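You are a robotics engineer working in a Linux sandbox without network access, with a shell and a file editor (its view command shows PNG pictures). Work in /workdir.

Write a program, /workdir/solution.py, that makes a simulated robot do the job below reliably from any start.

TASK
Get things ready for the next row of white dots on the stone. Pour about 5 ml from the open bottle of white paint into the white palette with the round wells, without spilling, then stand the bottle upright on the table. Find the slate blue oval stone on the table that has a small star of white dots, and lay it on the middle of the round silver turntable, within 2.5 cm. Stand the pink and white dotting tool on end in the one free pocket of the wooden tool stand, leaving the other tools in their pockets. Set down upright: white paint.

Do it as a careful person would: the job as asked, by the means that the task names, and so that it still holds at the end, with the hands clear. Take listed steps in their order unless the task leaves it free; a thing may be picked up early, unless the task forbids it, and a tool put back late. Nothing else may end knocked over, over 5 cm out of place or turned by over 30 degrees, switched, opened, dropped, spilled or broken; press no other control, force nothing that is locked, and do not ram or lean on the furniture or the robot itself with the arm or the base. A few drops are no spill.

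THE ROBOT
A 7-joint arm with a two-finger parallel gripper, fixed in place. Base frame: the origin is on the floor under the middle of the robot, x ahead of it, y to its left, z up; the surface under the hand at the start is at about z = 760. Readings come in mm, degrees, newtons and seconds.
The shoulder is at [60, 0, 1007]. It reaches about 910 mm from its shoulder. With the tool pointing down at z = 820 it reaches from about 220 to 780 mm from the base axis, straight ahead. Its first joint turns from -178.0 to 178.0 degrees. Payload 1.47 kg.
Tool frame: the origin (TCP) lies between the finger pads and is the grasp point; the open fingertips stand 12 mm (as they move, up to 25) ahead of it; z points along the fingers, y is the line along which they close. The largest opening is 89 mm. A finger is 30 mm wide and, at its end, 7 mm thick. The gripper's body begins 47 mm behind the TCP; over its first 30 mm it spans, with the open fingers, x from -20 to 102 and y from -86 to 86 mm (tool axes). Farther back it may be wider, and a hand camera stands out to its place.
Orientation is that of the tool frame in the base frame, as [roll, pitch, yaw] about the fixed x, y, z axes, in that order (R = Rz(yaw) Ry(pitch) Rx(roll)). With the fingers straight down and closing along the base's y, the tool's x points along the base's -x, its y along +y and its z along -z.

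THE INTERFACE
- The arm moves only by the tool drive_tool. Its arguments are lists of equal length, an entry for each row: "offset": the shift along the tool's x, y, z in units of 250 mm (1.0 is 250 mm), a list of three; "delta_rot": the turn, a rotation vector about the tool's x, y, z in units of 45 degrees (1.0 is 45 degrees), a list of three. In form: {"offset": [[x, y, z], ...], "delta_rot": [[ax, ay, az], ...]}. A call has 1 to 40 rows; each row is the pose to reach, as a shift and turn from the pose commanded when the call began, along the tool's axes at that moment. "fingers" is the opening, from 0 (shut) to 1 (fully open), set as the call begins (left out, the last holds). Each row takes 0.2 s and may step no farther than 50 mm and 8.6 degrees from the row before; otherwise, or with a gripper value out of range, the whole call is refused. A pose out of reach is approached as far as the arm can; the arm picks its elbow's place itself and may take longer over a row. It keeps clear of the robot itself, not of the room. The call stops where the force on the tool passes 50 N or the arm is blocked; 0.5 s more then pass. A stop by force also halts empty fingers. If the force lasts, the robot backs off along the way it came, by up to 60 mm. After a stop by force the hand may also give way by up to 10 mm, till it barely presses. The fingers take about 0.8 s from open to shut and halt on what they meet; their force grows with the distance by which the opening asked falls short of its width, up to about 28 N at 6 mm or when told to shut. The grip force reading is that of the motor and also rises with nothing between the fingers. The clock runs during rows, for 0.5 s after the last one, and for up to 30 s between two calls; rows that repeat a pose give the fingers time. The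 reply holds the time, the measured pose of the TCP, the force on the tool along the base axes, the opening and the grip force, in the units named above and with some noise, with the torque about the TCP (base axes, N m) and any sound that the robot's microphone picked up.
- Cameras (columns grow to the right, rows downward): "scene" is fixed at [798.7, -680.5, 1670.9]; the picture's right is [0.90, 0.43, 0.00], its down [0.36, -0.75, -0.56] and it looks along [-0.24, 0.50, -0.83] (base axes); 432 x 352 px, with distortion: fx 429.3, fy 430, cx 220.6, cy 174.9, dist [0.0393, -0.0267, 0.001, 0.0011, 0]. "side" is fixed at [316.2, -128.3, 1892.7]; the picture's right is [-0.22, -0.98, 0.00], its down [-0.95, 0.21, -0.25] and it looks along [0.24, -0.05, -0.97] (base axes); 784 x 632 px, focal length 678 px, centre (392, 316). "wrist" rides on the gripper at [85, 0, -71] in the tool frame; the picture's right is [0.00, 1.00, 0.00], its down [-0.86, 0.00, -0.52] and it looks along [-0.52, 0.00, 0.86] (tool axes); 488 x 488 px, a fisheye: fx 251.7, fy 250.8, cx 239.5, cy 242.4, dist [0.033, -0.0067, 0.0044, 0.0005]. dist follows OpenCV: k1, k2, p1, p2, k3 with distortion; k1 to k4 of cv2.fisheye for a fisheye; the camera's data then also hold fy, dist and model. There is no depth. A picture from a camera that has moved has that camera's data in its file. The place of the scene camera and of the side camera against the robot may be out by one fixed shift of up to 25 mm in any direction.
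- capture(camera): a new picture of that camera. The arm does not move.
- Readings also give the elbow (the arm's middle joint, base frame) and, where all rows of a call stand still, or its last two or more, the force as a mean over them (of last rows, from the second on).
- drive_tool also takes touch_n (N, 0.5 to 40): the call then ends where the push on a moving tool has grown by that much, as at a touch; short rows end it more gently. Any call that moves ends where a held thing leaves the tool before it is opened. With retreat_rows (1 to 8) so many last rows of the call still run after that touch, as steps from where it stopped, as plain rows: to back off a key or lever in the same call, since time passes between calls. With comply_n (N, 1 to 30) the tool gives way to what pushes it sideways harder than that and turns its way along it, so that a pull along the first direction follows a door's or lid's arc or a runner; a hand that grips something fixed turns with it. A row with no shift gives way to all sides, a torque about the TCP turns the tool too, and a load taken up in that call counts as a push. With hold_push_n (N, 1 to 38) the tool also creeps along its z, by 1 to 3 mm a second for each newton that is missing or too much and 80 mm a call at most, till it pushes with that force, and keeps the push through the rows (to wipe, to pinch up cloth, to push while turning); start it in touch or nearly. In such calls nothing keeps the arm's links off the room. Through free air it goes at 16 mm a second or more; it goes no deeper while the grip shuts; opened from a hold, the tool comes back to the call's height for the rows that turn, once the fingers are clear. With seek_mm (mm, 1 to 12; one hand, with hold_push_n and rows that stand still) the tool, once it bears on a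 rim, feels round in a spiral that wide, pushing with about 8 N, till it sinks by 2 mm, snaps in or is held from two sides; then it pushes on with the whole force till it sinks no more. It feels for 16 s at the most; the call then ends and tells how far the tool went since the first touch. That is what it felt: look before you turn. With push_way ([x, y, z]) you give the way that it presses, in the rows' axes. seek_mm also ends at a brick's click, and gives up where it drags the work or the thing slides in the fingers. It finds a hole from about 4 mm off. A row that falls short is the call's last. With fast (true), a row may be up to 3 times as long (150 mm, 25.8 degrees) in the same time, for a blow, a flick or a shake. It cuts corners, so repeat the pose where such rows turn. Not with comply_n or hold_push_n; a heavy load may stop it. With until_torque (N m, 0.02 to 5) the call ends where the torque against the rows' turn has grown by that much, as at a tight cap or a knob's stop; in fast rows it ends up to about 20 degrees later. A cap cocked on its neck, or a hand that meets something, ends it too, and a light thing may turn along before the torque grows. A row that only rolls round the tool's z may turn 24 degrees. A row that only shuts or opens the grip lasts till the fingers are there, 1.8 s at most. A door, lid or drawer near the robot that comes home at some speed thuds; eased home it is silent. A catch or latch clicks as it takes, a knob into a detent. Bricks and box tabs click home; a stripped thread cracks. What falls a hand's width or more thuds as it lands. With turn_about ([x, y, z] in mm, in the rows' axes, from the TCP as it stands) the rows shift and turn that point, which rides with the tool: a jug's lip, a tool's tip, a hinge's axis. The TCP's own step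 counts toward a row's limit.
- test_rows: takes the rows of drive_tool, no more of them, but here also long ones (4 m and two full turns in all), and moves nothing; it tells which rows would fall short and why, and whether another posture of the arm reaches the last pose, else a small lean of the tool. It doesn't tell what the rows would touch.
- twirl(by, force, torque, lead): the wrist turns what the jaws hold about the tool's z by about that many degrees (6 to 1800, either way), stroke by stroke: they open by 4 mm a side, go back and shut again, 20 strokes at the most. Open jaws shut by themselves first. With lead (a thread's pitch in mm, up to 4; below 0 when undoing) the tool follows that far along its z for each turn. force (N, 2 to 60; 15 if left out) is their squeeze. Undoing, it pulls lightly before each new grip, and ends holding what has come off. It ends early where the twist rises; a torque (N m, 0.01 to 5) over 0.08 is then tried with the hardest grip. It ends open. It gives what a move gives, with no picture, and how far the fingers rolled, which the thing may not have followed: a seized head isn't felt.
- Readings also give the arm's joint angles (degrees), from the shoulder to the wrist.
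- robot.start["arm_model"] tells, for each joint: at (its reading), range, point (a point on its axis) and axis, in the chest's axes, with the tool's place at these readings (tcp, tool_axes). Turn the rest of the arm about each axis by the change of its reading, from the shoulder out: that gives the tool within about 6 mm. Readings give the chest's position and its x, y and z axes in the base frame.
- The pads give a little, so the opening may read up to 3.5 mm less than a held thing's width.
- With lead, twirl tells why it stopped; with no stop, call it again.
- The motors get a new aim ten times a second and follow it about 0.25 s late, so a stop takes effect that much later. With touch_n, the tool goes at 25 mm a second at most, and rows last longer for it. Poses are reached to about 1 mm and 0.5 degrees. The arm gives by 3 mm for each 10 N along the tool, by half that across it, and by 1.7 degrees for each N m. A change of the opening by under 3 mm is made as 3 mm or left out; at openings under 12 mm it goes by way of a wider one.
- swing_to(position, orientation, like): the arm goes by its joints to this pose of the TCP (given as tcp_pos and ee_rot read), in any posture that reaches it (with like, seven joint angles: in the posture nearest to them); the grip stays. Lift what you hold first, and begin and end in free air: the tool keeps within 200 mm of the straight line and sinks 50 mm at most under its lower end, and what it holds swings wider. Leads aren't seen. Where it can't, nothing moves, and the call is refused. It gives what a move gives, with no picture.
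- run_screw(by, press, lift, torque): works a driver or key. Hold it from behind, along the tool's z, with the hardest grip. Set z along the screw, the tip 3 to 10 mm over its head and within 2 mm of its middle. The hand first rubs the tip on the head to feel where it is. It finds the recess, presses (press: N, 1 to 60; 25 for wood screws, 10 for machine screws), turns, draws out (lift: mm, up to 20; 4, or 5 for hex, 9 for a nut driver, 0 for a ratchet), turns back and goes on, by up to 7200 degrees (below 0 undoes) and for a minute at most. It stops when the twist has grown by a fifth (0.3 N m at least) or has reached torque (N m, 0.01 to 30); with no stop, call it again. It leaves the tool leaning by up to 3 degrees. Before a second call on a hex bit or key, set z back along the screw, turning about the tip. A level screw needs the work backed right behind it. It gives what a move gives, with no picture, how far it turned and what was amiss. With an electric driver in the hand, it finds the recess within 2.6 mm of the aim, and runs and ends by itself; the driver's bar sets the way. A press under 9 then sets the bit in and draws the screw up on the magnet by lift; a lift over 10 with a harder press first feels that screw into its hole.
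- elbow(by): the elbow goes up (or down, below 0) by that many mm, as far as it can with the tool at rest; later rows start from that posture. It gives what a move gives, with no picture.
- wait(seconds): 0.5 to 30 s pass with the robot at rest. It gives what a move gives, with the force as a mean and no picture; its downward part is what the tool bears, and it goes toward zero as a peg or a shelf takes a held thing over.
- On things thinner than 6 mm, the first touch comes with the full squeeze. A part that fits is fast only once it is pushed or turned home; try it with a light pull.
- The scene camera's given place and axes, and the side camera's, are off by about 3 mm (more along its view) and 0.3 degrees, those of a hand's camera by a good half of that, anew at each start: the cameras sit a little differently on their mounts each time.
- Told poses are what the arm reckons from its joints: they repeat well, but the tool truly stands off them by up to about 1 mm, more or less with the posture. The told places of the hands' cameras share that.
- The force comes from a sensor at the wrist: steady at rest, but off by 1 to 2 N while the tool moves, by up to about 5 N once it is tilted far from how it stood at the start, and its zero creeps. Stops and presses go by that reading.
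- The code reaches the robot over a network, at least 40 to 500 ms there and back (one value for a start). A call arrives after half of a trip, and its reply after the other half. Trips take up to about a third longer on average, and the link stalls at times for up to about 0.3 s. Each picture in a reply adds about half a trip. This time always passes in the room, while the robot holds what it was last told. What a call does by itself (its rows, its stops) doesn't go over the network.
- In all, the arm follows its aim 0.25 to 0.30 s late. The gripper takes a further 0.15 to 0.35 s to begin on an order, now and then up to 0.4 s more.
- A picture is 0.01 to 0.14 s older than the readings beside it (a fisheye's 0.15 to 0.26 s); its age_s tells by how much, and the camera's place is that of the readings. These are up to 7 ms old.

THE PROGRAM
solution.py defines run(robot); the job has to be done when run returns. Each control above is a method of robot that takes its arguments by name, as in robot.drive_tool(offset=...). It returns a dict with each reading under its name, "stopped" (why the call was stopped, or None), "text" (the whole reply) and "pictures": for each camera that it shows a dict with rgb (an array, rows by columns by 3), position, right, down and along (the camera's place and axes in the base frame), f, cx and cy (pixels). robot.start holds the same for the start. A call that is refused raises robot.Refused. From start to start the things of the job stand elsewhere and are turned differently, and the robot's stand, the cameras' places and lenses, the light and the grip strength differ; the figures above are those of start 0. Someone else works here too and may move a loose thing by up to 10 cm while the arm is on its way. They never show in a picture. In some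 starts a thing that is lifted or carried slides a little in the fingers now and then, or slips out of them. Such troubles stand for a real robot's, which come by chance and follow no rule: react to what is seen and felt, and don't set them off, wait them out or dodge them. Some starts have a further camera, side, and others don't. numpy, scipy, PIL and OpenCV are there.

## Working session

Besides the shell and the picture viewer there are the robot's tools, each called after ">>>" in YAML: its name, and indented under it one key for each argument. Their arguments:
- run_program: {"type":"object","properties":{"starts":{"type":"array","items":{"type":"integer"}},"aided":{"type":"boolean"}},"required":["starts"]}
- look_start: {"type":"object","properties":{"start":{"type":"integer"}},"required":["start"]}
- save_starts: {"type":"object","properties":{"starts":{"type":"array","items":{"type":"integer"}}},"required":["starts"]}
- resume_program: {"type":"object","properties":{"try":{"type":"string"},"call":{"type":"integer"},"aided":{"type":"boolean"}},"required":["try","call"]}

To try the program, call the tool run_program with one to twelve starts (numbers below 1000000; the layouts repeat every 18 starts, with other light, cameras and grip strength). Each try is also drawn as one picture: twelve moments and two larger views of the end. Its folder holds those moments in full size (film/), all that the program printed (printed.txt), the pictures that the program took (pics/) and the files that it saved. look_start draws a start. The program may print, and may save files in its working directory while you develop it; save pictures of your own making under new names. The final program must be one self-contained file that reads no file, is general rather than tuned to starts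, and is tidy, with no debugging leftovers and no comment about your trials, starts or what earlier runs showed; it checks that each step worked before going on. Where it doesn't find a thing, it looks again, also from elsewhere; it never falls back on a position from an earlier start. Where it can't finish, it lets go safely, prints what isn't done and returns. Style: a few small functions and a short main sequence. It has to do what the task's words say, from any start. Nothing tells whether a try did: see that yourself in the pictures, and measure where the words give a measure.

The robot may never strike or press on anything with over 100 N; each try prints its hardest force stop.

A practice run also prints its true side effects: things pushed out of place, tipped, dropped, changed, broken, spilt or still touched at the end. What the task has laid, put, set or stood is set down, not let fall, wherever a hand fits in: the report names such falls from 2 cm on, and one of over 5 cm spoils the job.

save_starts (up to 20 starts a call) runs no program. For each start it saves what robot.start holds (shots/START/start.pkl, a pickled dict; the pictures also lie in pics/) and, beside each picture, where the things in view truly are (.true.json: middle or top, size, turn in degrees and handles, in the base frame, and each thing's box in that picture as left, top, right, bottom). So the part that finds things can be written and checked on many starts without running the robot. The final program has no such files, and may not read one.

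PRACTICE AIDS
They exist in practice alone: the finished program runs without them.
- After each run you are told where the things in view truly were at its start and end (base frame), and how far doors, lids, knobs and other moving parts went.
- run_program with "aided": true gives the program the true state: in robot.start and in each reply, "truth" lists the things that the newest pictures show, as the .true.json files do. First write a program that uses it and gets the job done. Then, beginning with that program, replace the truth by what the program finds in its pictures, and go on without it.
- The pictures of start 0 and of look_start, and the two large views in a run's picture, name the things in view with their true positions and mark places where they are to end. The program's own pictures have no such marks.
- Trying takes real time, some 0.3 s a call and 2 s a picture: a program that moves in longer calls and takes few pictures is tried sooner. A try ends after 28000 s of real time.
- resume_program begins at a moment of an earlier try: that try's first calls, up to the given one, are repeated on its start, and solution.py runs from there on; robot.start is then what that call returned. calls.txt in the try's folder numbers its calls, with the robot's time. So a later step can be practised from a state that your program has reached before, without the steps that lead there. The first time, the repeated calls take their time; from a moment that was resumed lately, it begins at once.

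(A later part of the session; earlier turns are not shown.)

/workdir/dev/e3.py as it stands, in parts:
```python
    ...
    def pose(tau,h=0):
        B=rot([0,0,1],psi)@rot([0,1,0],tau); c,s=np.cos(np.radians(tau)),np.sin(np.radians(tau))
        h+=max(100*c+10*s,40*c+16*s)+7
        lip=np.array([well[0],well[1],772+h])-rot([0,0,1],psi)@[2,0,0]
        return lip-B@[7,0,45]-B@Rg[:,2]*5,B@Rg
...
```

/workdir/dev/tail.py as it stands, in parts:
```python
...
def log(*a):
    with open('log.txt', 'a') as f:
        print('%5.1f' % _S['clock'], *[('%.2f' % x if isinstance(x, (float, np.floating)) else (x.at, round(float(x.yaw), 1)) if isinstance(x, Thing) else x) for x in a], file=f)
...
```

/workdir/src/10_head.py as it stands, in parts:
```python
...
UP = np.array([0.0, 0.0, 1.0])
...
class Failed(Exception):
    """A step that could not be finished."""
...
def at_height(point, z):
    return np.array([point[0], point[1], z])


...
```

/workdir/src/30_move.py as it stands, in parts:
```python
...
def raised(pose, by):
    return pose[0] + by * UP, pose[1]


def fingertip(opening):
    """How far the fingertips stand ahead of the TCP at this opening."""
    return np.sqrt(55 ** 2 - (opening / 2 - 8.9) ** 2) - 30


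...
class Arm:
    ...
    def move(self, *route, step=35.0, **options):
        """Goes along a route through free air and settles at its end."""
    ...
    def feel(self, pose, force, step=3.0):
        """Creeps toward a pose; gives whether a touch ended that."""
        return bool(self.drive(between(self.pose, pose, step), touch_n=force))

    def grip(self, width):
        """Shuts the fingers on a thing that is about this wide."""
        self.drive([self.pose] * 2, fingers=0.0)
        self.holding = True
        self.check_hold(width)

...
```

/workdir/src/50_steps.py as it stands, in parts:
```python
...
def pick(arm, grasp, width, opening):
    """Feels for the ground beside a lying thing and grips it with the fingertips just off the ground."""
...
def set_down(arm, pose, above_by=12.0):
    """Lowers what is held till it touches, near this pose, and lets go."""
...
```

```bash
cd /workdir; cat src/50_steps.py src/90_main.py dev/tail.py dev/build.sh; ls dev runs
```

```text
# ---------------------------------------------------------------- shared steps

def nearest(things, point, within):
    things = [thing for thing in things if apart(thing.at, point) < within]
    return min(things, key=lambda thing: apart(thing.at, point), default=None)


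def sight(arm, finder, name, outlooks):
    """Looks out from one place after another till the finder sees its thing."""
    for pose in outlooks:
        arm.move(pose)
        for thing in finder(arm.look()):
            return thing
    raise Failed(f"the {name} was not found")


def survey(*yaws):
    """Outlooks over the table: first at these bearings, then nearer and farther all round."""
    return [lookout(yaw, 400 if yaw < 40 else 310, 1100, 20 if yaw < 40 else 8) for yaw in yaws] \
        + [lookout(yaw, 520, 1020, 25) for yaw in (55, 30, 5, -20, -40)] \
        + [lookout(yaw, 260, 1060, 0) for yaw in (-25, 15, 55)]


def locate(arm, finder, name, *yaws):
    """Sights a thing, then measures it from straight above."""
    thing = sight(arm, finder, name, survey(*yaws))
    arm.move(above(thing.at))
    return confirm(arm, finder, thing, name)


def confirm(arm, finder, thing, name):
    """The thing as a new picture shows it, moved or not."""
    thing = nearest(finder(arm.look()), thing.at, 150)
    log(name, thing)
    if thing is None:
        raise Failed(f"the {name} is no longer where it was seen")
    return thing


def approach(arm, finder, thing, name, route_to, look_from=0):
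    """Goes to a route's look-out point till the thing is seen to stay put; gives it and the route."""
    for _ in range(4):
        route = route_to(thing)
        arm.move(*route[:look_from + 1])
        before, thing = thing, confirm(arm, finder, thing, name)
        if apart(thing.at, before.at) < 6 and abs(wrap(thing.yaw - before.yaw, 180)) < 8:
            shift = thing.at - before.at
            return thing, [(tcp + shift, frame) for tcp, frame in route]
    raise Failed(f"the {name} does not stay in its place")


def pick(arm, grasp, width, opening):
    """Feels for the ground beside a lying thing and grips it with the fingertips just off the ground."""
    advance = (fingertip(width) - fingertip(opening)) * -grasp[1][2, 2]
    arm.move(raised(grasp, 28), fingers=opening / 89)
    arm.move(raised(grasp, advance + 22))
    if arm.feel(raised(grasp, advance + 5), 4):
        raise Failed("the fingers met something on their way down")
    touched = arm.feel(raised(grasp, advance - 5), 2.5, step=1.0)
    log('ground', touched, arm.pose[0] - grasp[0] - advance * UP)
    if not touched:
        raise Failed("the fingers found no ground")
    grasp = at_height(grasp[0], arm.pose[0][2] + 1.0), grasp[1]
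    arm.move(grasp)
    arm.move(grasp)
    log('grasp', arm.pose[0] - grasp[0])
    arm.grip(width)


def set_down(arm, pose, above_by=12.0):
    """Lowers what is held till it touches, near this pose, and lets go."""
    arm.move(raised(pose, above_by), step=15)
    if not arm.feel(raised(pose, -15), 2.5, step=1.5):
        raise Failed("the held thing found nothing to rest on")
    log('set down', arm.pose[0] - pose[0])
    arm.release()


# ---------------------------------------------------------------- the paint

def held_mouth(arm, view):
    arm.check_hold(2 * BOTTLE_RADIUS)
    mouth, clearness = find_held_mouth(view, *arm.pose)
    log('mouth', mouth - MOUTH, clearness)
    if clearness < 0.25:
        raise Failed("the bottle has shifted too far in the fingers")
    return mouth


def paint_in_well(view, well):
    """The well's middle and the ml of paint in it; 0 while the paint is no wider than the dry patch."""
    middle, radius, rim = fit_disc(view, well, (WELL_RADIUS - 0.5, WELL_RADIUS + 0.5), -1)
    centre, size, edge = fit_disc(view, middle - 3 * UP, (9.0, 17.0), 1)
    log('well', middle - well, radius, rim, 'paint', centre - middle, size, edge)
    return middle, np.interp(size, [11.3, 12.0, 13.8, 15.2, 16.7], [0, 3.1, 4.8, 6.8, 8.5])


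def dose(arm, well):
    """Tilts the bottle over the well, ever more slowly, till about 5 ml are in it."""
    tilt, poured, mouth = 62.0, 0.0, held_mouth(arm, arm.look())
    aim = pouring(well, tilt, mouth)
    arm.move(raised(aim, 30))
    arm.move(aim, step=15)
    try:
        while tilt < 104:
            view = arm.look()
            mouth = held_mouth(arm, view)
            before, (middle, poured) = poured, paint_in_well(view, well)
            shine = neck_shine(view, *arm.pose, mouth)
            log('tilt', tilt, 'shine', shine, 'poured', poured)
            if poured > 4.6:
                return
            tilt += 0 if poured > before + 0.4 else 0.5 if poured or shine[-5:].max() > 0.8 else 1 if shine.max() > 0.7 else 2
            base, aim = aim, pouring(well, tilt, mouth)
            if arm.drive(between(base, aim, 10) + [aim] * 2, base):
                raise Failed("the pour was stopped")
        raise Failed("no more paint comes out of the bottle")
    finally:
        arm.move(pouring(well, tilt - 8, mouth), pouring(well, 55, mouth, 50), step=25)


def pour_paint(arm):
    well = locate(arm, find_palette, "palette", 10, 35, -15)
    bottle = sight(arm, find_bottle, "bottle", survey(45, 15, 65))
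    bottle, route = approach(arm, find_bottle, bottle, "bottle", lambda b: arm.choose(bottle_routes(b.at, well.at)), 1)
    grasp = route[2]
    arm.move(raised(grasp, 70), fingers=0.72)
    if arm.feel(grasp, 4, step=5):
        raise Failed("the fingers met something beside the bottle")
    arm.grip(2 * BOTTLE_RADIUS)
    try:
        arm.move(raised(grasp, 110), step=20)
        held_mouth(arm, arm.look())
        well, _ = approach(arm, find_palette, well, "palette", lambda w: [short_of(w.at)])
        dose(arm, well.at)
        arm.look()
    finally:
        arm.move(raised(grasp, 110))
        slid = (MOUTH - find_held_mouth(arm.look(), *arm.pose)[0]) @ HOLD[2]
        set_down(arm, raised(grasp, slid))
        arm.move(raised(grasp, 90), step=20)
    if nearest(find_bottle(arm.look()), bottle.at, 15) is None:
        raise Failed("the bottle does not stand upright")


# ---------------------------------------------------------------- the stone

def lay_stone(arm):
    turntable = locate(arm, find_turntable, "turntable", -20, -45, 5)
    stone = locate(arm, find_stone, "stone", 10, 35, -15)
    ground = TURNTABLE_TOP if apart(stone.at, turntable.at) < TURNTABLE_RADIUS else TABLE
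    stone, route = approach(arm, lambda view: find_stone(view, ground), stone, "stone",
                            lambda s: arm.choose(stone_routes(s, turntable.at, ground)))
    pick(arm, route[1], 53, 68)
    arm.move(*route[2:4], step=25)
    arm.check_hold(53)
    set_down(arm, route[4])
    arm.move(route[5], above(turntable.at), fingers=1.0)
    view = arm.look()
    turntable = nearest(find_turntable(view), turntable.at, 150) or turntable
    log(turntable, list(find_stone(view, TURNTABLE_TOP)))
    if nearest(find_stone(view, TURNTABLE_TOP), turntable.at, 15) is None:
        raise Failed("the stone is not on the middle of the turntable")


# ---------------------------------------------------------------- the dotting tool

def stand_tool(arm):
    tool = sight(arm, find_tool, "tool", survey(-5, 20, -30))
    outlooks = [lookout(bearing(tool.at) + skew, 700, 930, 40) for skew in (-6, -20, 8, 22, -34)]
    pocket = sight(arm, find_pocket, "free pocket", outlooks)
    outlook = lookout(bearing(pocket.at), apart(pocket.at, SHOULDER) - 95, 925, 40)
    arm.move(outlook)
    pocket = confirm(arm, find_pocket, pocket, "free pocket")
    arm.move(above(tool.at))
    tool = confirm(arm, find_tool, tool, "tool")
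    lean = 0 if arm.reaches(tool_route(tool, 0)) else 4
    tool, route = approach(arm, find_tool, tool, "tool", lambda t: arm.choose([tool_route(t, lean)]))
    pick(arm, route[2], 8, 19)
    tip = arm.pose[1].T @ (tool.at + TOOL_HALF * heading(tool.yaw) - arm.pose[0])
    arm.move(raised(arm.pose, 30), step=15)
    arm.look()
    near, over, seated = arm.choose(pocket_routes(pocket.at, lean, tip))
    arm.move(near)
    arm.look()
    arm.move(over, step=20)
    arm.move(over)
    arm.look()
    touched = arm.feel(raised(seated, -6), 3, step=2.0)
    log('seated', touched, arm.pose[0] - seated[0])
    arm.look()
    if arm.pose[0][2] > seated[0][2] + 20:
        raise Failed("the tool missed the pocket")
    arm.release(9)
    arm.move((arm.pose[0] - 60 * arm.pose[1][:, 2], arm.pose[1]), step=15)
    arm.look()
    arm.move(near)
    arm.look()
    arm.home()
    arm.move(outlook, fingers=1.0)
    arm.look()


def run(robot):
    arm = Arm(robot)
    for step in STEPS:
        try:
            step(arm)
        except (Failed, robot.Refused) as why:
            print("not done:", why)
            log('FAILED', why)
        arm.home()


# dev hooks
import pickle, time
np.set_printoptions(precision=2, suppress=True, linewidth=250)
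_T0 = time.time(); _S = {'n': 0, 'clock': 0}
def log(*a):
    with open('log.txt', 'a') as f:
        print('%5.1f' % _S['clock'], *[('%.2f' % x if isinstance(x, (float, np.floating)) else (x.at, round(float(x.yaw), 1)) if isinstance(x, Thing) else x) for x in a], file=f)
_note = Arm.note
def note(self, r):
    s = _note(self, r); _S['clock'] = r['clock']
    if s: log('STOP', s, r['wrist_force'], r['opening'])
    return s
Arm.note = note
def look(self):
    pic = self.picture(); _S['n'] += 1
    pickle.dump((pic, self.pose, self.mount), open('look%03d.pkl' % _S['n'], 'wb')); log('look', _S['n'], self.angles.round(), self.opening)
    return View(pic, self.pose[0] + self.pose[1] @ self.mount)
Arm.look = look
#!/bin/bash
# usage: build.sh [extra python]
cd /workdir; cat src/*.py dev/tail.py > solution.py; echo -e "$1" >> solution.py; python -c "import ast;exec(open('solution.py').read())" && wc -l solution.py
dev:
base.py
build.sh
cam.py
e1.py
e2.py
e3.py
e4.py
kin.py
lm.py
mont.py
pm.py
sim.py
t1.py
t10.py
t11.py
t2.py
t3.py
t4.py
t5.py
t6.py
t7.py
t8.py
t9.py
tail.py

runs:
002_start0
003_start0
004_start10
005_start10
007_start28
007_start46
007_start64
007_start82
008_start0
008_start1
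008_start11
008_start12
008_start2
008_start3
008_start4
008_start5
008_start6
008_start7
008_start8
008_start9
009_start0
009_start11
009_start5
```

```bash
cd /workdir; ls runs/009_start0 runs/009_start0/film; cat runs/009_start0/printed.txt; cat runs/009_start0/log.txt; tail -22 runs/009_start0/calls.txt | cut -c1-220
```

```text
runs/009_start0:
calls.txt
film
film.png
log.txt
look001.pkl
look002.pkl
look003.pkl
look004.pkl
look005.pkl
look006.pkl
look007.pkl
look008.pkl
look009.pkl
look010.pkl
look011.pkl
pics
printed.txt
solution.py

runs/009_start0/film:
00_0s.png
01_7s.png
02_14s.png
03_26s.png
04_32s.png
05_38s.png
06_44s.png
07_50s.png
08_55s.png
09_66s.png
10_73s.png
11_73s.png
not done: the fingers found no ground
not done: the arm fell short (stopped in row 8: the held thing left the tool; the commanded pose is now the measured one)
  6.7 look 1 [ -6. -32. -10. 130.  -8.  61.   6.] 88.80
  9.9 look 2 [-17.  18. -23. 113.  15.  26. -10.] 88.80
  9.9 turntable (array([ 580.68, -420.71,  793.  ]), 0.0)
 14.3 look 3 [  9. -31.   1. 130.   1.  61.  -1.] 88.80
 17.1 look 4 [  2.  -1.  -4. 136.  -1.  20.   1.] 88.80
 17.1 stone (array([622.61, -18.46, 770.  ]), -177.3)
 18.8 look 5 [  1.  14.  -3. 121.   5.  29.  -8.] 88.80
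 18.8 stone (array([621.21, -17.97, 770.  ]), -177.4)
 26.2 ground False [ 0.51  0.12 -4.52]
 26.2 FAILED the fingers found no ground
 31.9 look 6 [  1. -31.  -5. 131.  -3.  61.   3.] 68.00
 35.7 look 7 [-14.  27. -10. 106.  18.   8. -14.] 68.00
 38.2 look 8 [ -9.  36. -10.  91.  15.  13. -10.] 68.00
 38.2 free pocket (array([ 863.2 , -258.09,  812.  ]), 95.3)
 41.2 look 9 [ -4.  19. -14. 110.  10.  26.  -7.] 68.00
 41.2 tool (array([ 703.67, -205.35,  765.5 ]), 184.9)
 43.9 look 10 [-12.  37. -10.  85.   7.  59. -29.] 68.00
 43.9 tool (array([ 702.41, -205.39,  765.5 ]), 184.3)
 51.4 STOP stopped in row 6: the force on the tool changed by as much as was asked; the commanded pose now lies on the row's line, as far along as the tool got [-0.2, 0.0, 1.0] 18.50
 51.4 ground True [ 0.45 -0.2   2.33]
 53.8 grasp [ 0.15  0.1  -0.2 ]
 57.0 look 11 [-13.  54.  -8.  61.   7.  65. -25.] 9.50
 66.2 STOP stopped in row 8: the held thing left the tool; the commanded pose is now the measured one [-0.2, -0.1, 0.9] 0.00
 66.2 FAILED the arm fell short (stopped in row 8: the held thing left the tool; the commanded pose is now the measured one)
22 35.7 s drive_tool
23 35.8 s capture
24 38.2 s drive_tool
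25 38.4 s capture
26 41.2 s drive_tool
27 41.3 s capture
28 43.9 s drive_tool
29 43.9 s capture
30 46.6 s drive_tool
31 47.8 s drive_tool
32 49.6 s drive_tool
33 51.4 s drive_tool
34 52.6 s drive_tool
35 53.8 s drive_tool
36 55.4 s drive_tool
37 57.0 s drive_tool
38 57.1 s capture
39 60.4 s drive_tool
40 64.1 s swing_to
41 66.2 s drive_tool
42 68.8 s drive_tool
43 72.5 s swing_to
```

View /workdir/runs/009_start0/film.png

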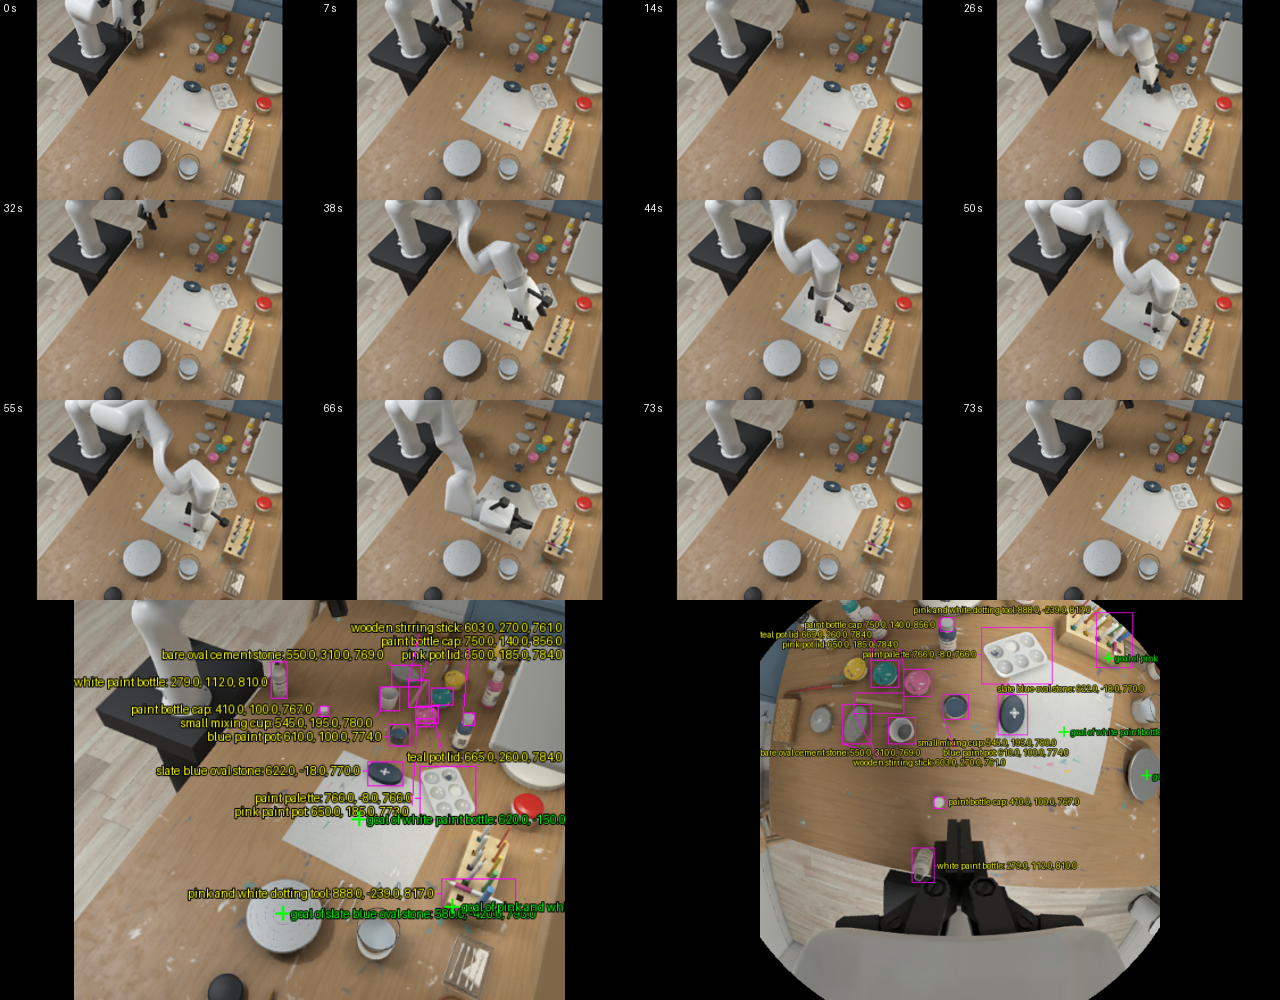

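```bash
cd /workdir; python - <<'E'
import re
p='src/50_steps.py'; s=open(p).read()
a=s.index('def pick('); b=s.index('def set_down(')
s=s[:a]+'''def pick(arm, grasp, width, opening):
    """Feels for the ground beside a lying thing and grips it with the fingertips just off the ground."""
    advance = (fingertip(width) - fingertip(opening)) * -grasp[1][2, 2]
    arm.move(raised(grasp, 28), fingers=opening / 89)
    if arm.feel(raised(grasp, 6), 4, step=5):
        raise Failed("the fingers met something on their way down")
    if not arm.feel(raised(grasp, -advance - 5), 2.5, step=1.0):
        raise Failed("the fingers found no ground")
    log('ground', arm.pose[0] - grasp[0] + advance * UP)
    arm.move((at_height(grasp[0], arm.pose[0][2] + advance + 0.5), grasp[1]))
    log('grasp', arm.pose[0] - grasp[0])
    arm.grip(width)
    log('gripped', arm.pose[0] - grasp[0], arm.opening)


'''+s[b:]
open(p,'w').write(s)
E
dev/build.sh "STEPS=[pour_paint]"
```

```text
785 solution.py
```

>>> run_program:
  starts: [0,5]
  aided: true

```text
start 0: the program ran to its end; ended at 99 s after 78 calls; force stops 0; side effects: none; picture: runs/010_start0/film.png
truly, at the start (base frame, mm): white paint bottle middle [279.0, 112.0, 810.0], turned 57.0 degrees; paint palette middle [766.0, -8.0, 766.0], turned 37.0 degrees; craft table top [620.0, -150.0, 760.0], turned -90.0 degrees; slate blue oval stone middle [622.0, -18.0, 770.0], turned -87.0 degrees; turntable top top [580.0, -420.0, 793.0], turned -90.0 degrees; pink and white dotting tool middle [703.0, -206.0, 766.0], turned 4.0 degrees; free tool stand pocket top [862.0, -258.0, 768.0], turned -90.0 degrees; paint bottle cap middle [410.0, 100.0, 767.0], turned -90.0 degrees; paper towel middle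 [638.0, -138.0, 760.0], its own corners [[507.0, 10.0, 760.0], [489.0, -269.0, 760.0], [769.0, -287.0, 760.0], [786.0, -7.0, 760.0]], 100% lying open; blue paint pot middle [610.0, 100.0, 774.0], turned -90.0 degrees
truly, at the end (base frame, mm): white paint bottle middle [279.0, 112.0, 810.0], turned 51.0 degrees; paint palette middle [766.0, -8.0, 766.0], turned 37.0 degrees; craft table top [620.0, -150.0, 760.0], turned -90.0 degrees; slate blue oval stone middle [622.0, -18.0, 770.0], turned -87.0 degrees; turntable top top [580.0, -420.0, 793.0], turned -90.0 degrees; pink and white dotting tool middle [703.0, -206.0, 766.0], turned 4.0 degrees; free tool stand pocket top [862.0, -258.0, 768.0], turned -90.0 degrees; paint bottle cap middle [410.0, 100.0, 767.0], turned -90.0 degrees; small mixing cup middle [545.0, 195.0, 780.0], turned -90.0 degrees; blue paint pot middle [610.0, 100.0, 774.0], turned -90.0 degrees; pink pot lid middle [650.0, 185.0, 784.0], turned -90.0 degrees; paint bottle cap middle [750.0, 140.0, 856.0], turned -105.0 degrees; pink paint pot middle [650.0, 185.0, 773.0], turned -90.0 degrees; bare oval cement stone middle [550.0, 310.0, 769.0], turned -102.0 degrees; wooden stirring stick middle [603.0, 270.0, 761.0], turned -94.0 degrees; teal pot lid middle [665.0, 260.0, 784.0], turned -90.0 degrees
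truly, parts that move: dial turns from 0 (shut) to 355 (open) degrees: 0 at the start, 0 to 0 on the way, 0 at the end
not done: the bottle does not stand upright

start 5: the program ran to its end; ended at 210 s after 182 calls; force stops 0; side effects: none; picture: runs/010_start5/film.png
truly, at the start (base frame, mm): white paint bottle middle [368.0, 210.0, 810.0], turned 5.0 degrees; paint palette middle [563.0, 359.0, 766.0], turned -176.0 degrees; craft table top [670.0, 200.0, 760.0], turned -90.0 degrees; slate blue oval stone middle [710.0, 342.0, 770.0], turned -87.0 degrees; turntable top top [630.0, -70.0, 793.0], turned -90.0 degrees; pink and white dotting tool middle [753.0, 144.0, 766.0], turned 4.0 degrees; free tool stand pocket top [912.0, 92.0, 768.0], turned -90.0 degrees; turntable plate middle [630.0, -70.0, 788.0], turned to -0.0 degrees (shut 0.0, open 360.0); black round stone middle [600.0, -230.0, 770.0], turned -82.0 degrees; teal oval stone middle [595.0, -330.0, 769.0], turned -10.0 degrees; varnish brush middle [675.0, -300.0, 765.0], turned 91.0 degrees
truly, at the end (base frame, mm): white paint bottle middle [367.0, 212.0, 810.0], turned 5.0 degrees; paint palette middle [564.0, 359.0, 767.0], turned -175.0 degrees; craft table top [670.0, 200.0, 760.0], turned -90.0 degrees; slate blue oval stone middle [710.0, 342.0, 770.0], turned -87.0 degrees; turntable top top [630.0, -70.0, 793.0], turned -90.0 degrees; pink and white dotting tool middle [753.0, 144.0, 766.0], turned 4.0 degrees; free tool stand pocket top [912.0, 92.0, 768.0], turned -90.0 degrees; turntable plate middle [630.0, -70.0, 788.0], turned to -0.0 degrees (shut 0.0, open 360.0); cotton swab middle [691.0, 15.0, 762.0], turned -100.0 degrees; cotton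 swab middle [713.0, 15.0, 762.0], turned -93.0 degrees; paper towel middle [688.0, 212.0, 760.0], its own corners [[557.0, 360.0, 760.0], [540.0, 81.0, 760.0], [819.0, 63.0, 760.0], [837.0, 343.0, 760.0]], 100% lying open; cotton swab middle [735.0, 15.0, 762.0], turned -86.0 degrees
truly, parts that move: turntable plate turns from 0 (shut) to 360 (open) degrees: -0 at the start, -0 to -0 on the way, -0 at the end
not done: the bottle does not stand upright
```

```bash
cd /workdir; cat runs/010_start0/log.txt | cut -c1-200; echo; cat runs/010_start5/log.txt | grep -v look | cut -c1-200 | awk 'NR<20 || /tilt/ || /set/|| /STOP/'
```

```text
  5.7 look 1 [ 10. -31.   0. 130.   0.  61.  -0.] 88.80
  9.6 look 2 [ 4. 27. -4. 98.  4. 30. -3.] 88.80
  9.6 palette (array([783.83,   5.14, 772.5 ]), 37.1)
 14.5 look 3 [ 25. -41.  13. 131.  10.  81. -10.] 88.80
 21.5 look 4 [  71.  -24.  -88.  149.   29.   81. -141.] 88.80
 21.5 bottle (array([279.39, 111.6 , 860.  ]), 0.0)
 31.1 look 5 [  63.  -23.  -80.  148.   30.   85. -140.] 33.90
 31.1 mouth [ 2.97 -0.52 -5.1 ] 0.72
 35.4 look 6 [ 137.  -37. -146.   98.    0.   24.  -84.] 33.90
 35.4 palette (array([783.54,   4.82, 772.5 ]), 37.2)
 35.4 look 7 [ 137.  -37. -146.   98.    0.   24.  -84.] 33.90
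 35.4 mouth [ 2.49  0.08 -4.71] 0.68
 39.5 look 8 [ 154.  -45. -154.   91.  -35.   21.  -49.] 33.90
 39.5 mouth [ 2.83  0.25 -5.26] 0.66
 39.5 well [0.97 0.26 0.  ] 17.55 0.70 paint [-1.9   0.35 -3.  ] 9.98 0.99
 39.5 tilt 62.00 shine [0.14 0.2  0.21 0.16 0.22 0.2  0.2  0.24 0.28 0.33 0.4  0.5  0.57] poured 0.00
 41.4 look 9 [ 154.  -46. -154.   90.  -40.   23.  -46.] 33.90
 41.4 mouth [ 2.93  0.27 -5.36] 0.66
 41.4 well [1.06 0.16 0.  ] 17.53 0.74 paint [-1.75  0.53 -3.  ] 10.01 0.99
 41.4 tilt 64.00 shine [0.13 0.1  0.08 0.15 0.22 0.19 0.2  0.24 0.27 0.33 0.41 0.5  0.55] poured 0.00
 43.4 look 10 [ 154.  -46. -153.   90.  -45.   25.  -43.] 33.90
 43.4 mouth [ 3.05  0.22 -5.49] 0.66
 43.4 well [0.84 0.22 0.  ] 17.61 0.75 paint [-1.66  0.54 -3.  ] 9.94 0.99
 43.4 tilt 66.00 shine [0.09 0.09 0.07 0.14 0.23 0.2  0.2  0.22 0.26 0.32 0.4  0.47 0.55] poured 0.00
 45.3 look 11 [ 153.  -47. -151.   89.  -50.   27.  -40.] 33.90
 45.3 mouth [ 3.34  0.3  -6.11] 0.66
 45.3 well [0.82 0.31 0.  ] 17.64 0.72 paint [-1.47  0.71 -3.  ] 9.95 0.99
 45.3 tilt 68.00 shine [0.12 0.1  0.08 0.11 0.24 0.22 0.22 0.23 0.26 0.31 0.38 0.46 0.52] poured 0.00
 47.0 look 12 [ 154.  -47. -152.   88.  -52.   28.  -39.] 33.90
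 47.0 mouth [ 3.2   0.23 -5.79] 0.67
 47.0 well [0.78 0.36 0.  ] 17.52 0.72 paint [-1.64  0.67 -3.  ] 9.97 0.99
 47.0 tilt 70.00 shine [0.12 0.12 0.09 0.17 0.26 0.2  0.2  0.22 0.24 0.27 0.33 0.42 0.49] poured 0.00
 49.0 look 13 [ 153.  -48. -149.   88.  -58.   31.  -35.] 33.90
 49.0 mouth [ 3.36  0.35 -6.  ] 0.65
 49.0 well [1.02 0.28 0.  ] 17.52 0.75 paint [-1.42  0.71 -3.  ] 9.94 0.99
 49.0 tilt 72.00 shine [0.14 0.13 0.11 0.16 0.27 0.22 0.21 0.22 0.24 0.28 0.34 0.43 0.51] poured 0.00
 50.9 look 14 [ 152.  -49. -146.   87.  -63.   34.  -33.] 33.90
 50.9 mouth [ 4.51  0.5  -7.5 ] 0.64
 50.9 well [ 0.84 -0.08  0.  ] 17.47 0.73 paint [-1.69  0.89 -3.  ] 9.95 0.99
 50.9 tilt 74.00 shine [0.11 0.1  0.09 0.15 0.28 0.23 0.21 0.23 0.24 0.29 0.34 0.44 0.53] poured 0.00
 52.8 look 15 [ 151.  -50. -144.   86.  -67.   37.  -31.] 33.90
 52.8 mouth [ 3.46  0.24 -5.91] 0.64
 52.8 well [ 0.74 -0.18  0.  ] 17.59 0.73 paint [-1.27  0.92 -3.  ] 9.98 0.97
 52.8 tilt 76.00 shine [0.14 0.15 0.13 0.26 0.28 0.24 0.23 0.24 0.27 0.3  0.36 0.45 0.51] poured 0.00
 54.5 look 16 [ 152.  -50. -145.   86.  -68.   38.  -30.] 33.90
 54.5 mouth [ 4.58  0.59 -7.69] 0.63
 54.5 well [1.28 0.27 0.  ] 17.17 0.75 paint [-2.04  0.93 -3.  ] 9.85 0.95
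 54.5 tilt 78.00 shine [0.19 0.17 0.13 0.62 0.85 0.43 0.24 0.24 0.26 0.28 0.32 0.38 0.41] poured 0.00
 56.3 look 17 [ 152.  -50. -145.   85.  -69.   39.  -30.] 33.90
 56.3 mouth [ 3.07  0.22 -5.53] 0.64
 56.3 well [ 1.4 -0.2  0. ] 17.14 0.73 paint [-2.15  1.02 -3.  ] 9.85 0.95
 56.3 tilt 79.00 shine [0.17 0.15 0.18 0.66 0.61 0.31 0.22 0.23 0.25 0.26 0.31 0.35 0.37] poured 0.00
 58.0 look 18 [ 152.  -52. -143.   85.  -72.   42.  -29.] 33.90
 58.0 mouth [ 3.86  0.38 -6.42] 0.62
 58.0 well [ 1.18 -0.01  0.  ] 17.24 0.72 paint [-1.97  1.14 -3.  ] 9.75 0.86
 58.0 tilt 81.00 shine [0.29 0.29 0.28 0.27 0.33 0.69 0.74 0.44 0.27 0.25 0.28 0.31 0.34] poured 0.00
 59.8 look 19 [ 153.  -52. -143.   84.  -73.   43.  -29.] 33.90
 59.8 mouth [ 3.59  0.34 -6.01] 0.63
 59.8 well [ 1.65 -0.49  0.  ] 17.10 0.67 paint [-2.11  1.44 -3.  ] 9.74 0.82
 59.8 tilt 82.00 shine [0.31 0.31 0.31 0.32 0.31 0.34 0.59 0.97 1.17 1.15 1.05 0.63 0.37] poured 0.00
 61.5 look 20 [ 153.  -52. -143.   84.  -73.   43.  -28.] 33.90
 61.5 mouth [ 3.69  0.33 -6.19] 0.60
 61.5 well [ 1.61 -0.24  0.  ] 17.10 0.71 paint [-2.24  1.18 -3.  ] 9.69 0.83
 61.5 tilt 82.50 shine [0.33 0.34 0.34 0.35 0.36 0.35 0.36 0.61 0.93 1.11 1.08 0.67 0.37] poured 0.00
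 63.2 look 21 [ 153.  -52. -143.   84.  -74.   44.  -28.] 33.90
 63.2 mouth [ 3.78  0.35 -6.33] 0.60
 63.2 well [ 1.5  -0.07  0.  ] 17.10 0.71 paint [-1.88  0.97 -3.  ] 9.49 0.81
 63.2 tilt 83.00 shine [0.34 0.35 0.37 0.39 0.4  0.4  0.41 0.44 0.96 1.25 1.18 0.88 0.46] poured 0.00
 64.9 look 22 [ 153.  -52. -142.   84.  -75.   44.  -27.] 33.90
 64.9 mouth [ 3.67  0.22 -6.04] 0.61
 64.9 well [ 1.27 -0.15  0.  ] 17.10 0.70 paint [-2.23  1.18 -3.  ] 9.64 0.82
 64.9 tilt 83.50 shine [0.36 0.38 0.4  0.43 0.45 0.47 0.48 0.48 0.47 0.66 1.1  0.82 0.44] poured 0.00
 66.6 look 23 [ 153.  -52. -142.   84.  -76.   45.  -27.] 33.90
 66.6 mouth [ 4.15  0.45 -6.79] 0.56
 66.6 well [ 1.41 -0.6   0.  ] 17.10 0.70 paint [ 2.21 -0.51 -3.  ] 9.00 0.79
 66.6 tilt 84.00 shine [0.39 0.42 0.47 0.52 0.57 0.61 0.65 0.66 0.65 0.56 0.54 0.69 0.98] poured 0.00
 68.3 look 24 [ 153.  -52. -142.   84.  -76.   45.  -28.] 33.90
 68.3 mouth [ 5.8   0.56 -8.73] 0.52
 68.3 well [ 1.34 -0.76  0.  ] 17.10 0.66 paint [ 2.31 -0.37 -3.  ] 9.00 0.78
 68.3 tilt 84.50 shine [0.42 0.45 0.47 0.5  0.55 0.59 0.62 0.68 0.69 0.73 0.74 0.72 0.74] poured 0.00
 70.0 look 25 [ 154.  -52. -143.   84.  -76.   46.  -27.] 33.90
 70.0 mouth [ 5.15  0.31 -7.8 ] 0.55
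 70.0 well [ 1.3  -0.89  0.  ] 17.10 0.67 paint [ 2.39  0.25 -3.  ] 9.00 0.74
 70.0 tilt 85.50 shine [0.45 0.49 0.51 0.54 0.58 0.65 0.7  0.76 0.81 0.84 0.87 0.9  0.93] poured 0.00
 71.6 look 26 [ 154.  -52. -143.   84.  -77.   47.  -27.] 33.90
 71.6 mouth [ 5.99  0.57 -9.18] 0.54
 71.6 well [ 1.27 -0.75  0.  ] 17.10 0.78 paint [ 0.88  0.66 -3.  ] 10.32 0.92
 71.6 tilt 86.00 shine [0.43 0.47 0.5  0.53 0.57 0.62 0.67 0.71 0.74 0.76 0.77 0.74 0.73] poured 0.00
 73.4 look 27 [ 153.  -53. -141.   83.  -78.   48.  -27.] 33.90
 73.4 mouth [ 5.79  0.53 -8.57] 0.50
 73.4 well [ 1.06 -0.51  0.  ] 17.10 0.82 paint [-0.4  0.4 -3. ] 10.79 0.98
 73.4 tilt 87.00 shine [0.46 0.49 0.53 0.57 0.62 0.67 0.71 0.75 0.77 0.8  0.82 0.82 0.89] poured 0.00
 75.1 look 28 [ 154.  -53. -142.   83.  -78.   48.  -27.] 33.90
 75.1 mouth [ 5.84  0.74 -9.09] 0.46
 75.1 well [ 1.37 -1.51  0.  ] 17.10 0.88 paint [-0.72  1.17 -3.  ] 12.39 0.98
 75.1 tilt 87.50 shine [0.44 0.47 0.51 0.54 0.58 0.62 0.67 0.71 0.77 0.79 0.83 0.85 0.87] poured 3.47
 76.8 look 29 [ 154.  -53. -142.   83.  -78.   48.  -27.] 33.90
 76.8 mouth [ 5.68  0.76 -8.88] 0.46
 76.8 well [ 0.63 -0.44  0.  ] 17.48 0.86 paint [ 0.11  0.27 -3.  ] 12.81 0.98
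 76.8 tilt 87.50 shine [0.44 0.47 0.49 0.52 0.56 0.59 0.65 0.7  0.76 0.79 0.82 0.85 0.85] poured 3.87
 78.4 look 30 [ 154.  -53. -142.   83.  -78.   48.  -27.] 33.90
 78.4 mouth [ 5.8   0.74 -9.03] 0.47
 78.4 well [ 0.64 -0.21  0.  ] 17.61 0.63 paint [-0.29 -0.77 -3.  ] 16.24 0.88
 78.4 tilt 87.50 shine [0.41 0.44 0.46 0.5  0.53 0.57 0.63 0.66 0.7  0.74 0.77 0.85 0.87] poured 7.98
 81.3 look 31 [ 132.  -55. -122.   88.  -58.   36.  -40.] 33.90
 85.5 look 32 [ 70. -86. -90. 150. -18.  78. -89.] 33.60
 90.1 STOP stopped in row 7: the force on the tool changed by as much as was asked; the commanded pose now lies on the row's line, as far along as the tool got [0.0, -0.5, 0.3] 33.60
 90.1 set down [-0.06  0.66  4.04]
 93.7 look 33 [ 70. -85. -93. 150. -20.  76. -91.] 45.60
 93.7 FAILED the bottle does not stand upright

 12.6 palette (array([542.21, 356.77, 772.5 ]), 183.5)
 23.6 bottle (array([367.62, 209.53, 860.  ]), 0.0)
 33.9 mouth [ 0.85  0.11 -1.41] 0.74
 37.0 palette (array([542.57, 356.58, 772.5 ]), 184.0)
 37.0 mouth [ 3.21  0.27 -4.91] 0.58
 41.8 mouth [ 2.86  0.25 -4.66] 0.62
 41.8 well [-0.74  0.91  0.  ] 17.49 0.79 paint [-0.99  1.55 -3.  ] 11.66 0.82
 41.8 tilt 62.00 shine [0.13 0.29 0.41 0.25 0.21 0.2  0.2  0.21 0.24 0.26 0.31 0.47 0.6 ] poured 1.59
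 43.8 mouth [ 2.87  0.29 -4.71] 0.62
 43.8 well [-0.61  1.16  0.  ] 17.43 0.77 paint [-0.32  0.56 -3.  ] 12.26 0.83
 43.8 tilt 62.00 shine [0.13 0.35 0.49 0.27 0.21 0.2  0.2  0.23 0.24 0.25 0.31 0.48 0.6 ] poured 3.35
 45.8 mouth [ 2.9   0.29 -4.69] 0.63
 45.8 well [-0.59  0.98  0.  ] 17.48 0.78 paint [-1.19  1.34 -3.  ] 11.69 0.83
 45.8 tilt 62.00 shine [0.14 0.34 0.45 0.26 0.2  0.2  0.2  0.22 0.25 0.26 0.32 0.47 0.6 ] poured 1.73
 47.7 mouth [ 3.07  0.29 -4.86] 0.63
 47.7 well [-0.61  1.27  0.  ] 17.10 0.77 paint [-0.49  0.83 -3.  ] 12.10 0.82
 47.7 tilt 62.50 shine [0.08 0.18 0.32 0.22 0.21 0.18 0.19 0.22 0.24 0.25 0.3  0.44 0.58] poured 3.19
 49.8 mouth [ 3.12  0.27 -4.9 ] 0.62
 49.8 well [-0.67  1.15  0.  ] 17.39 0.77 paint [-0.42  0.81 -3.  ] 12.29 0.81
 49.8 tilt 62.50 shine [0.09 0.18 0.28 0.23 0.21 0.19 0.19 0.21 0.25 0.26 0.32 0.46 0.59] poured 3.38
 51.7 tilt 63.00 shine [0.08 0.11 0.15 0.17 0.21 0.2  0.2  0.21 0.24 0.26 0.29 0.43 0.56] poured 3.31
 53.7 tilt 63.50 shine [0.1  0.08 0.1  0.16 0.21 0.19 0.2  0.21 0.24 0.26 0.31 0.44 0.58] poured 3.22
 55.7 tilt 64.00 shine [0.1  0.08 0.07 0.11 0.22 0.2  0.2  0.23 0.25 0.27 0.31 0.43 0.58] poured 3.25
 57.7 tilt 64.50 shine [0.09 0.08 0.09 0.16 0.22 0.19 0.2  0.22 0.25 0.28 0.32 0.45 0.57] poured 3.33
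 59.6 tilt 65.00 shine [0.08 0.08 0.07 0.14 0.21 0.19 0.19 0.22 0.25 0.28 0.32 0.43 0.55] poured 1.26
 61.6 tilt 65.50 shine [0.06 0.06 0.07 0.08 0.13 0.22 0.2  0.21 0.24 0.28 0.32 0.39 0.53] poured 3.32
 63.5 tilt 65.50 shine [0.08 0.08 0.1  0.09 0.15 0.24 0.21 0.22 0.26 0.28 0.33 0.38 0.54] poured 3.27
 65.5 tilt 66.00 shine [0.1  0.09 0.09 0.07 0.14 0.23 0.21 0.22 0.26 0.29 0.32 0.39 0.53] poured 3.28
 67.5 tilt 66.50 shine [0.06 0.09 0.08 0.15 0.24 0.21 0.22 0.24 0.26 0.3  0.34 0.43 0.57] poured 1.84
 69.4 tilt 67.00 shine [0.08 0.07 0.1  0.08 0.15 0.23 0.22 0.23 0.24 0.28 0.32 0.39 0.55] poured 3.23
 71.4 tilt 67.00 shine [0.06 0.07 0.08 0.14 0.25 0.23 0.21 0.24 0.28 0.31 0.34 0.42 0.58] poured 1.40
 73.3 tilt 67.50 shine [0.08 0.08 0.1  0.08 0.16 0.24 0.21 0.21 0.25 0.29 0.32 0.37 0.52] poured 3.15
 75.2 tilt 67.50 shine [0.07 0.08 0.08 0.09 0.22 0.23 0.2  0.22 0.26 0.28 0.3  0.34 0.52] poured 1.14
 77.1 tilt 68.00 shine [0.07 0.14 0.11 0.1  0.21 0.24 0.22 0.22 0.25 0.28 0.32 0.38 0.54] poured 1.21
 79.1 tilt 68.50 shine [0.08 0.05 0.09 0.06 0.19 0.24 0.21 0.2  0.25 0.27 0.31 0.38 0.55] poured 1.79
 80.9 tilt 68.50 shine [0.06 0.07 0.08 0.2  0.22 0.21 0.22 0.23 0.27 0.3  0.33 0.43 0.57] poured 1.64
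 82.9 tilt 69.00 shine [0.13 0.49 0.59 0.25 0.24 0.24 0.22 0.23 0.26 0.28 0.32 0.38 0.53] poured 3.27
 84.8 tilt 69.00 shine [0.11 0.12 0.15 0.13 0.18 0.26 0.23 0.21 0.25 0.29 0.31 0.37 0.51] poured 3.34
 86.7 tilt 69.50 shine [0.09 0.09 0.08 0.15 0.26 0.23 0.22 0.24 0.28 0.32 0.34 0.41 0.56] poured 3.24
 88.7 tilt 70.00 shine [0.1  0.07 0.06 0.16 0.27 0.24 0.23 0.23 0.25 0.26 0.32 0.38 0.52] poured 3.30
 90.7 tilt 70.50 shine [0.08 0.09 0.08 0.17 0.27 0.23 0.24 0.25 0.27 0.29 0.34 0.44 0.55] poured 1.18
 92.5 tilt 71.00 shine [0.15 0.08 0.06 0.08 0.29 0.29 0.27 0.27 0.29 0.31 0.34 0.43 0.55] poured 3.00
 94.5 tilt 71.00 shine [0.1  0.05 0.06 0.14 0.33 0.27 0.25 0.27 0.28 0.31 0.35 0.44 0.56] poured 0.78
 96.4 tilt 71.50 shine [0.09 0.09 0.06 0.18 0.3  0.24 0.25 0.25 0.28 0.28 0.35 0.46 0.54] poured 0.74
 98.3 tilt 72.00 shine [0.06 0.06 0.09 0.28 0.27 0.23 0.23 0.23 0.28 0.31 0.37 0.47 0.54] poured 0.92
100.2 tilt 72.50 shine [0.07 0.04 0.08 0.27 0.29 0.26 0.23 0.27 0.29 0.32 0.4  0.48 0.53] poured 1.50
102.3 tilt 72.50 shine [0.08 0.07 0.09 0.28 0.3  0.25 0.25 0.26 0.29 0.31 0.38 0.49 0.55] poured 0.97
104.3 tilt 73.00 shine [0.14 0.09 0.07 0.16 0.35 0.31 0.26 0.3  0.29 0.33 0.37 0.48 0.55] poured 1.36
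106.2 tilt 73.50 shine [0.08 0.06 0.1  0.28 0.32 0.26 0.26 0.26 0.3  0.33 0.39 0.47 0.52] poured 0.59
108.1 tilt 74.00 shine [0.08 0.08 0.09 0.23 0.32 0.25 0.25 0.26 0.28 0.33 0.37 0.45 0.52] poured 1.16
110.1 tilt 74.00 shine [0.08 0.06 0.06 0.22 0.32 0.26 0.26 0.27 0.3  0.32 0.38 0.46 0.51] poured 1.30
112.1 tilt 74.50 shine [0.1  0.09 0.11 0.25 0.3  0.25 0.26 0.26 0.29 0.33 0.4  0.45 0.49] poured 3.14
114.0 tilt 74.50 shine [0.12 0.11 0.14 0.3  0.3  0.27 0.28 0.27 0.28 0.32 0.37 0.45 0.51] poured 3.23
115.9 tilt 75.00 shine [0.1  0.08 0.12 0.28 0.32 0.25 0.25 0.27 0.28 0.34 0.4  0.45 0.48] poured 0.43
117.9 tilt 75.50 shine [0.12 0.12 0.16 0.34 0.32 0.27 0.26 0.28 0.3  0.33 0.38 0.44 0.47] poured 0.43
119.9 tilt 76.00 shine [0.16 0.14 0.12 0.29 0.34 0.27 0.26 0.28 0.3  0.32 0.37 0.42 0.46] poured 1.09
121.9 tilt 76.00 shine [0.14 0.12 0.14 0.44 0.44 0.27 0.26 0.28 0.31 0.33 0.36 0.4  0.45] poured 1.41
124.0 tilt 76.50 shine [0.14 0.13 0.18 0.49 0.46 0.28 0.26 0.28 0.32 0.33 0.37 0.41 0.46] poured 1.44
125.9 tilt 77.00 shine [0.2  0.15 0.25 0.49 0.34 0.28 0.29 0.3  0.33 0.36 0.43 0.45 0.48] poured 2.85
127.9 tilt 77.00 shine [0.16 0.13 0.17 0.4  0.37 0.29 0.26 0.28 0.3  0.33 0.37 0.41 0.45] poured 0.95
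129.9 tilt 77.50 shine [0.19 0.14 0.39 0.86 0.61 0.29 0.26 0.28 0.34 0.35 0.38 0.42 0.48] poured 0.87
131.8 tilt 78.00 shine [0.18 0.16 0.33 0.54 0.34 0.27 0.3  0.27 0.3  0.35 0.37 0.41 0.45] poured 0.21
133.8 tilt 78.50 shine [0.14 0.12 0.33 0.66 0.4  0.29 0.3  0.3  0.35 0.34 0.38 0.41 0.43] poured 3.16
135.8 tilt 78.50 shine [0.18 0.14 0.37 0.67 0.42 0.29 0.3  0.32 0.34 0.36 0.39 0.42 0.46] poured 2.84
137.8 tilt 79.00 shine [0.14 0.11 0.35 0.63 0.38 0.28 0.29 0.29 0.32 0.34 0.36 0.4  0.43] poured 0.43
139.7 tilt 79.50 shine [0.25 0.24 0.32 0.48 0.36 0.3  0.32 0.31 0.31 0.35 0.37 0.39 0.43] poured 0.25
141.5 tilt 80.00 shine [0.23 0.22 0.36 0.62 0.38 0.27 0.3  0.32 0.33 0.36 0.38 0.39 0.43] poured 0.45
143.5 tilt 80.50 shine [0.22 0.16 0.21 0.45 0.4  0.28 0.3  0.31 0.33 0.34 0.38 0.39 0.44] poured 0.61
145.5 tilt 81.00 shine [0.32 0.32 0.31 0.31 0.31 0.53 0.71 0.49 0.32 0.31 0.36 0.38 0.4 ] poured 1.52
147.5 tilt 81.00 shine [0.37 0.36 0.37 0.38 0.41 0.62 0.88 0.97 0.71 0.38 0.36 0.38 0.43] poured 0.52
149.5 tilt 81.50 shine [0.23 0.23 0.22 0.46 1.01 1.23 1.26 1.17 0.9  0.48 0.35 0.36 0.41] poured 0.63
151.4 tilt 82.00 shine [0.29 0.27 0.29 0.65 1.18 1.28 1.28 1.17 0.82 0.45 0.38 0.4  0.44] poured 0.68
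153.4 tilt 82.50 shine [0.37 0.36 0.35 0.35 0.32 0.59 1.13 1.3  1.22 0.88 0.47 0.37 0.43] poured 0.44
155.3 tilt 83.00 shine [0.4  0.43 0.45 0.47 0.47 0.49 0.54 0.57 0.63 1.08 1.24 1.25 1.23] poured 0.60
157.4 tilt 83.50 shine [0.33 0.34 0.32 0.35 0.35 0.37 0.4  0.43 0.46 0.48 0.47 0.47 0.47] poured 0.97
159.6 tilt 84.00 shine [0.34 0.33 0.32 0.33 0.34 0.35 0.3  0.29 0.59 0.99 1.14 1.16 1.16] poured 0.00
161.5 tilt 84.50 shine [0.82 0.81 0.81 0.83 0.9  0.97 0.99 0.87 0.73 0.59 0.46 0.38 0.35] poured 0.00
163.4 tilt 85.50 shine [0.4  0.39 0.41 0.44 0.44 0.45 0.5  0.51 0.52 0.53 0.54 0.54 0.53] poured 0.00
166.0 tilt 87.50 shine [0.4  0.44 0.49 0.53 0.58 0.66 0.68 0.75 0.79 0.82 0.84 0.82 0.84] poured 1.38
168.8 tilt 87.50 shine [0.46 0.48 0.51 0.54 0.56 0.58 0.61 0.67 0.7  0.72 0.79 0.82 0.86] poured 1.93
171.1 tilt 87.50 shine [0.43 0.45 0.48 0.51 0.55 0.62 0.66 0.73 0.8  0.84 0.88 0.85 0.85] poured 3.12
173.5 tilt 87.50 shine [0.43 0.45 0.49 0.51 0.58 0.61 0.65 0.69 0.73 0.74 0.83 0.85 0.86] poured 0.00
175.4 tilt 88.00 shine [0.51 0.53 0.56 0.55 0.58 0.61 0.66 0.69 0.75 0.76 0.81 0.85 0.89] poured 0.00
177.5 tilt 88.50 shine [0.43 0.45 0.5  0.56 0.61 0.68 0.72 0.76 0.82 0.84 0.88 0.93 0.92] poured 0.00
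179.9 tilt 89.00 shine [0.47 0.5  0.53 0.57 0.63 0.7  0.75 0.83 0.84 0.9  0.91 0.93 0.92] poured 0.00
181.8 tilt 89.50 shine [0.47 0.49 0.52 0.56 0.63 0.7  0.77 0.8  0.83 0.85 0.88 0.92 0.94] poured 2.11
183.8 tilt 89.50 shine [0.45 0.48 0.51 0.55 0.58 0.66 0.75 0.8  0.87 0.92 0.94 0.97 0.94] poured 3.79
185.7 tilt 89.50 shine [0.46 0.5  0.51 0.55 0.6  0.67 0.74 0.8  0.83 0.87 0.94 0.96 0.97] poured 3.78
187.7 tilt 90.00 shine [0.48 0.5  0.54 0.58 0.64 0.7  0.76 0.83 0.85 0.9  0.92 0.93 0.96] poured 5.19
199.3 STOP stopped in row 7: the force on the tool changed by as much as was asked; the commanded pose now lies on the row's line, as far along as the tool got [3.0, -0.1, 0.6] 32.60
199.3 set down [ 0.74 -0.49  4.05]
```

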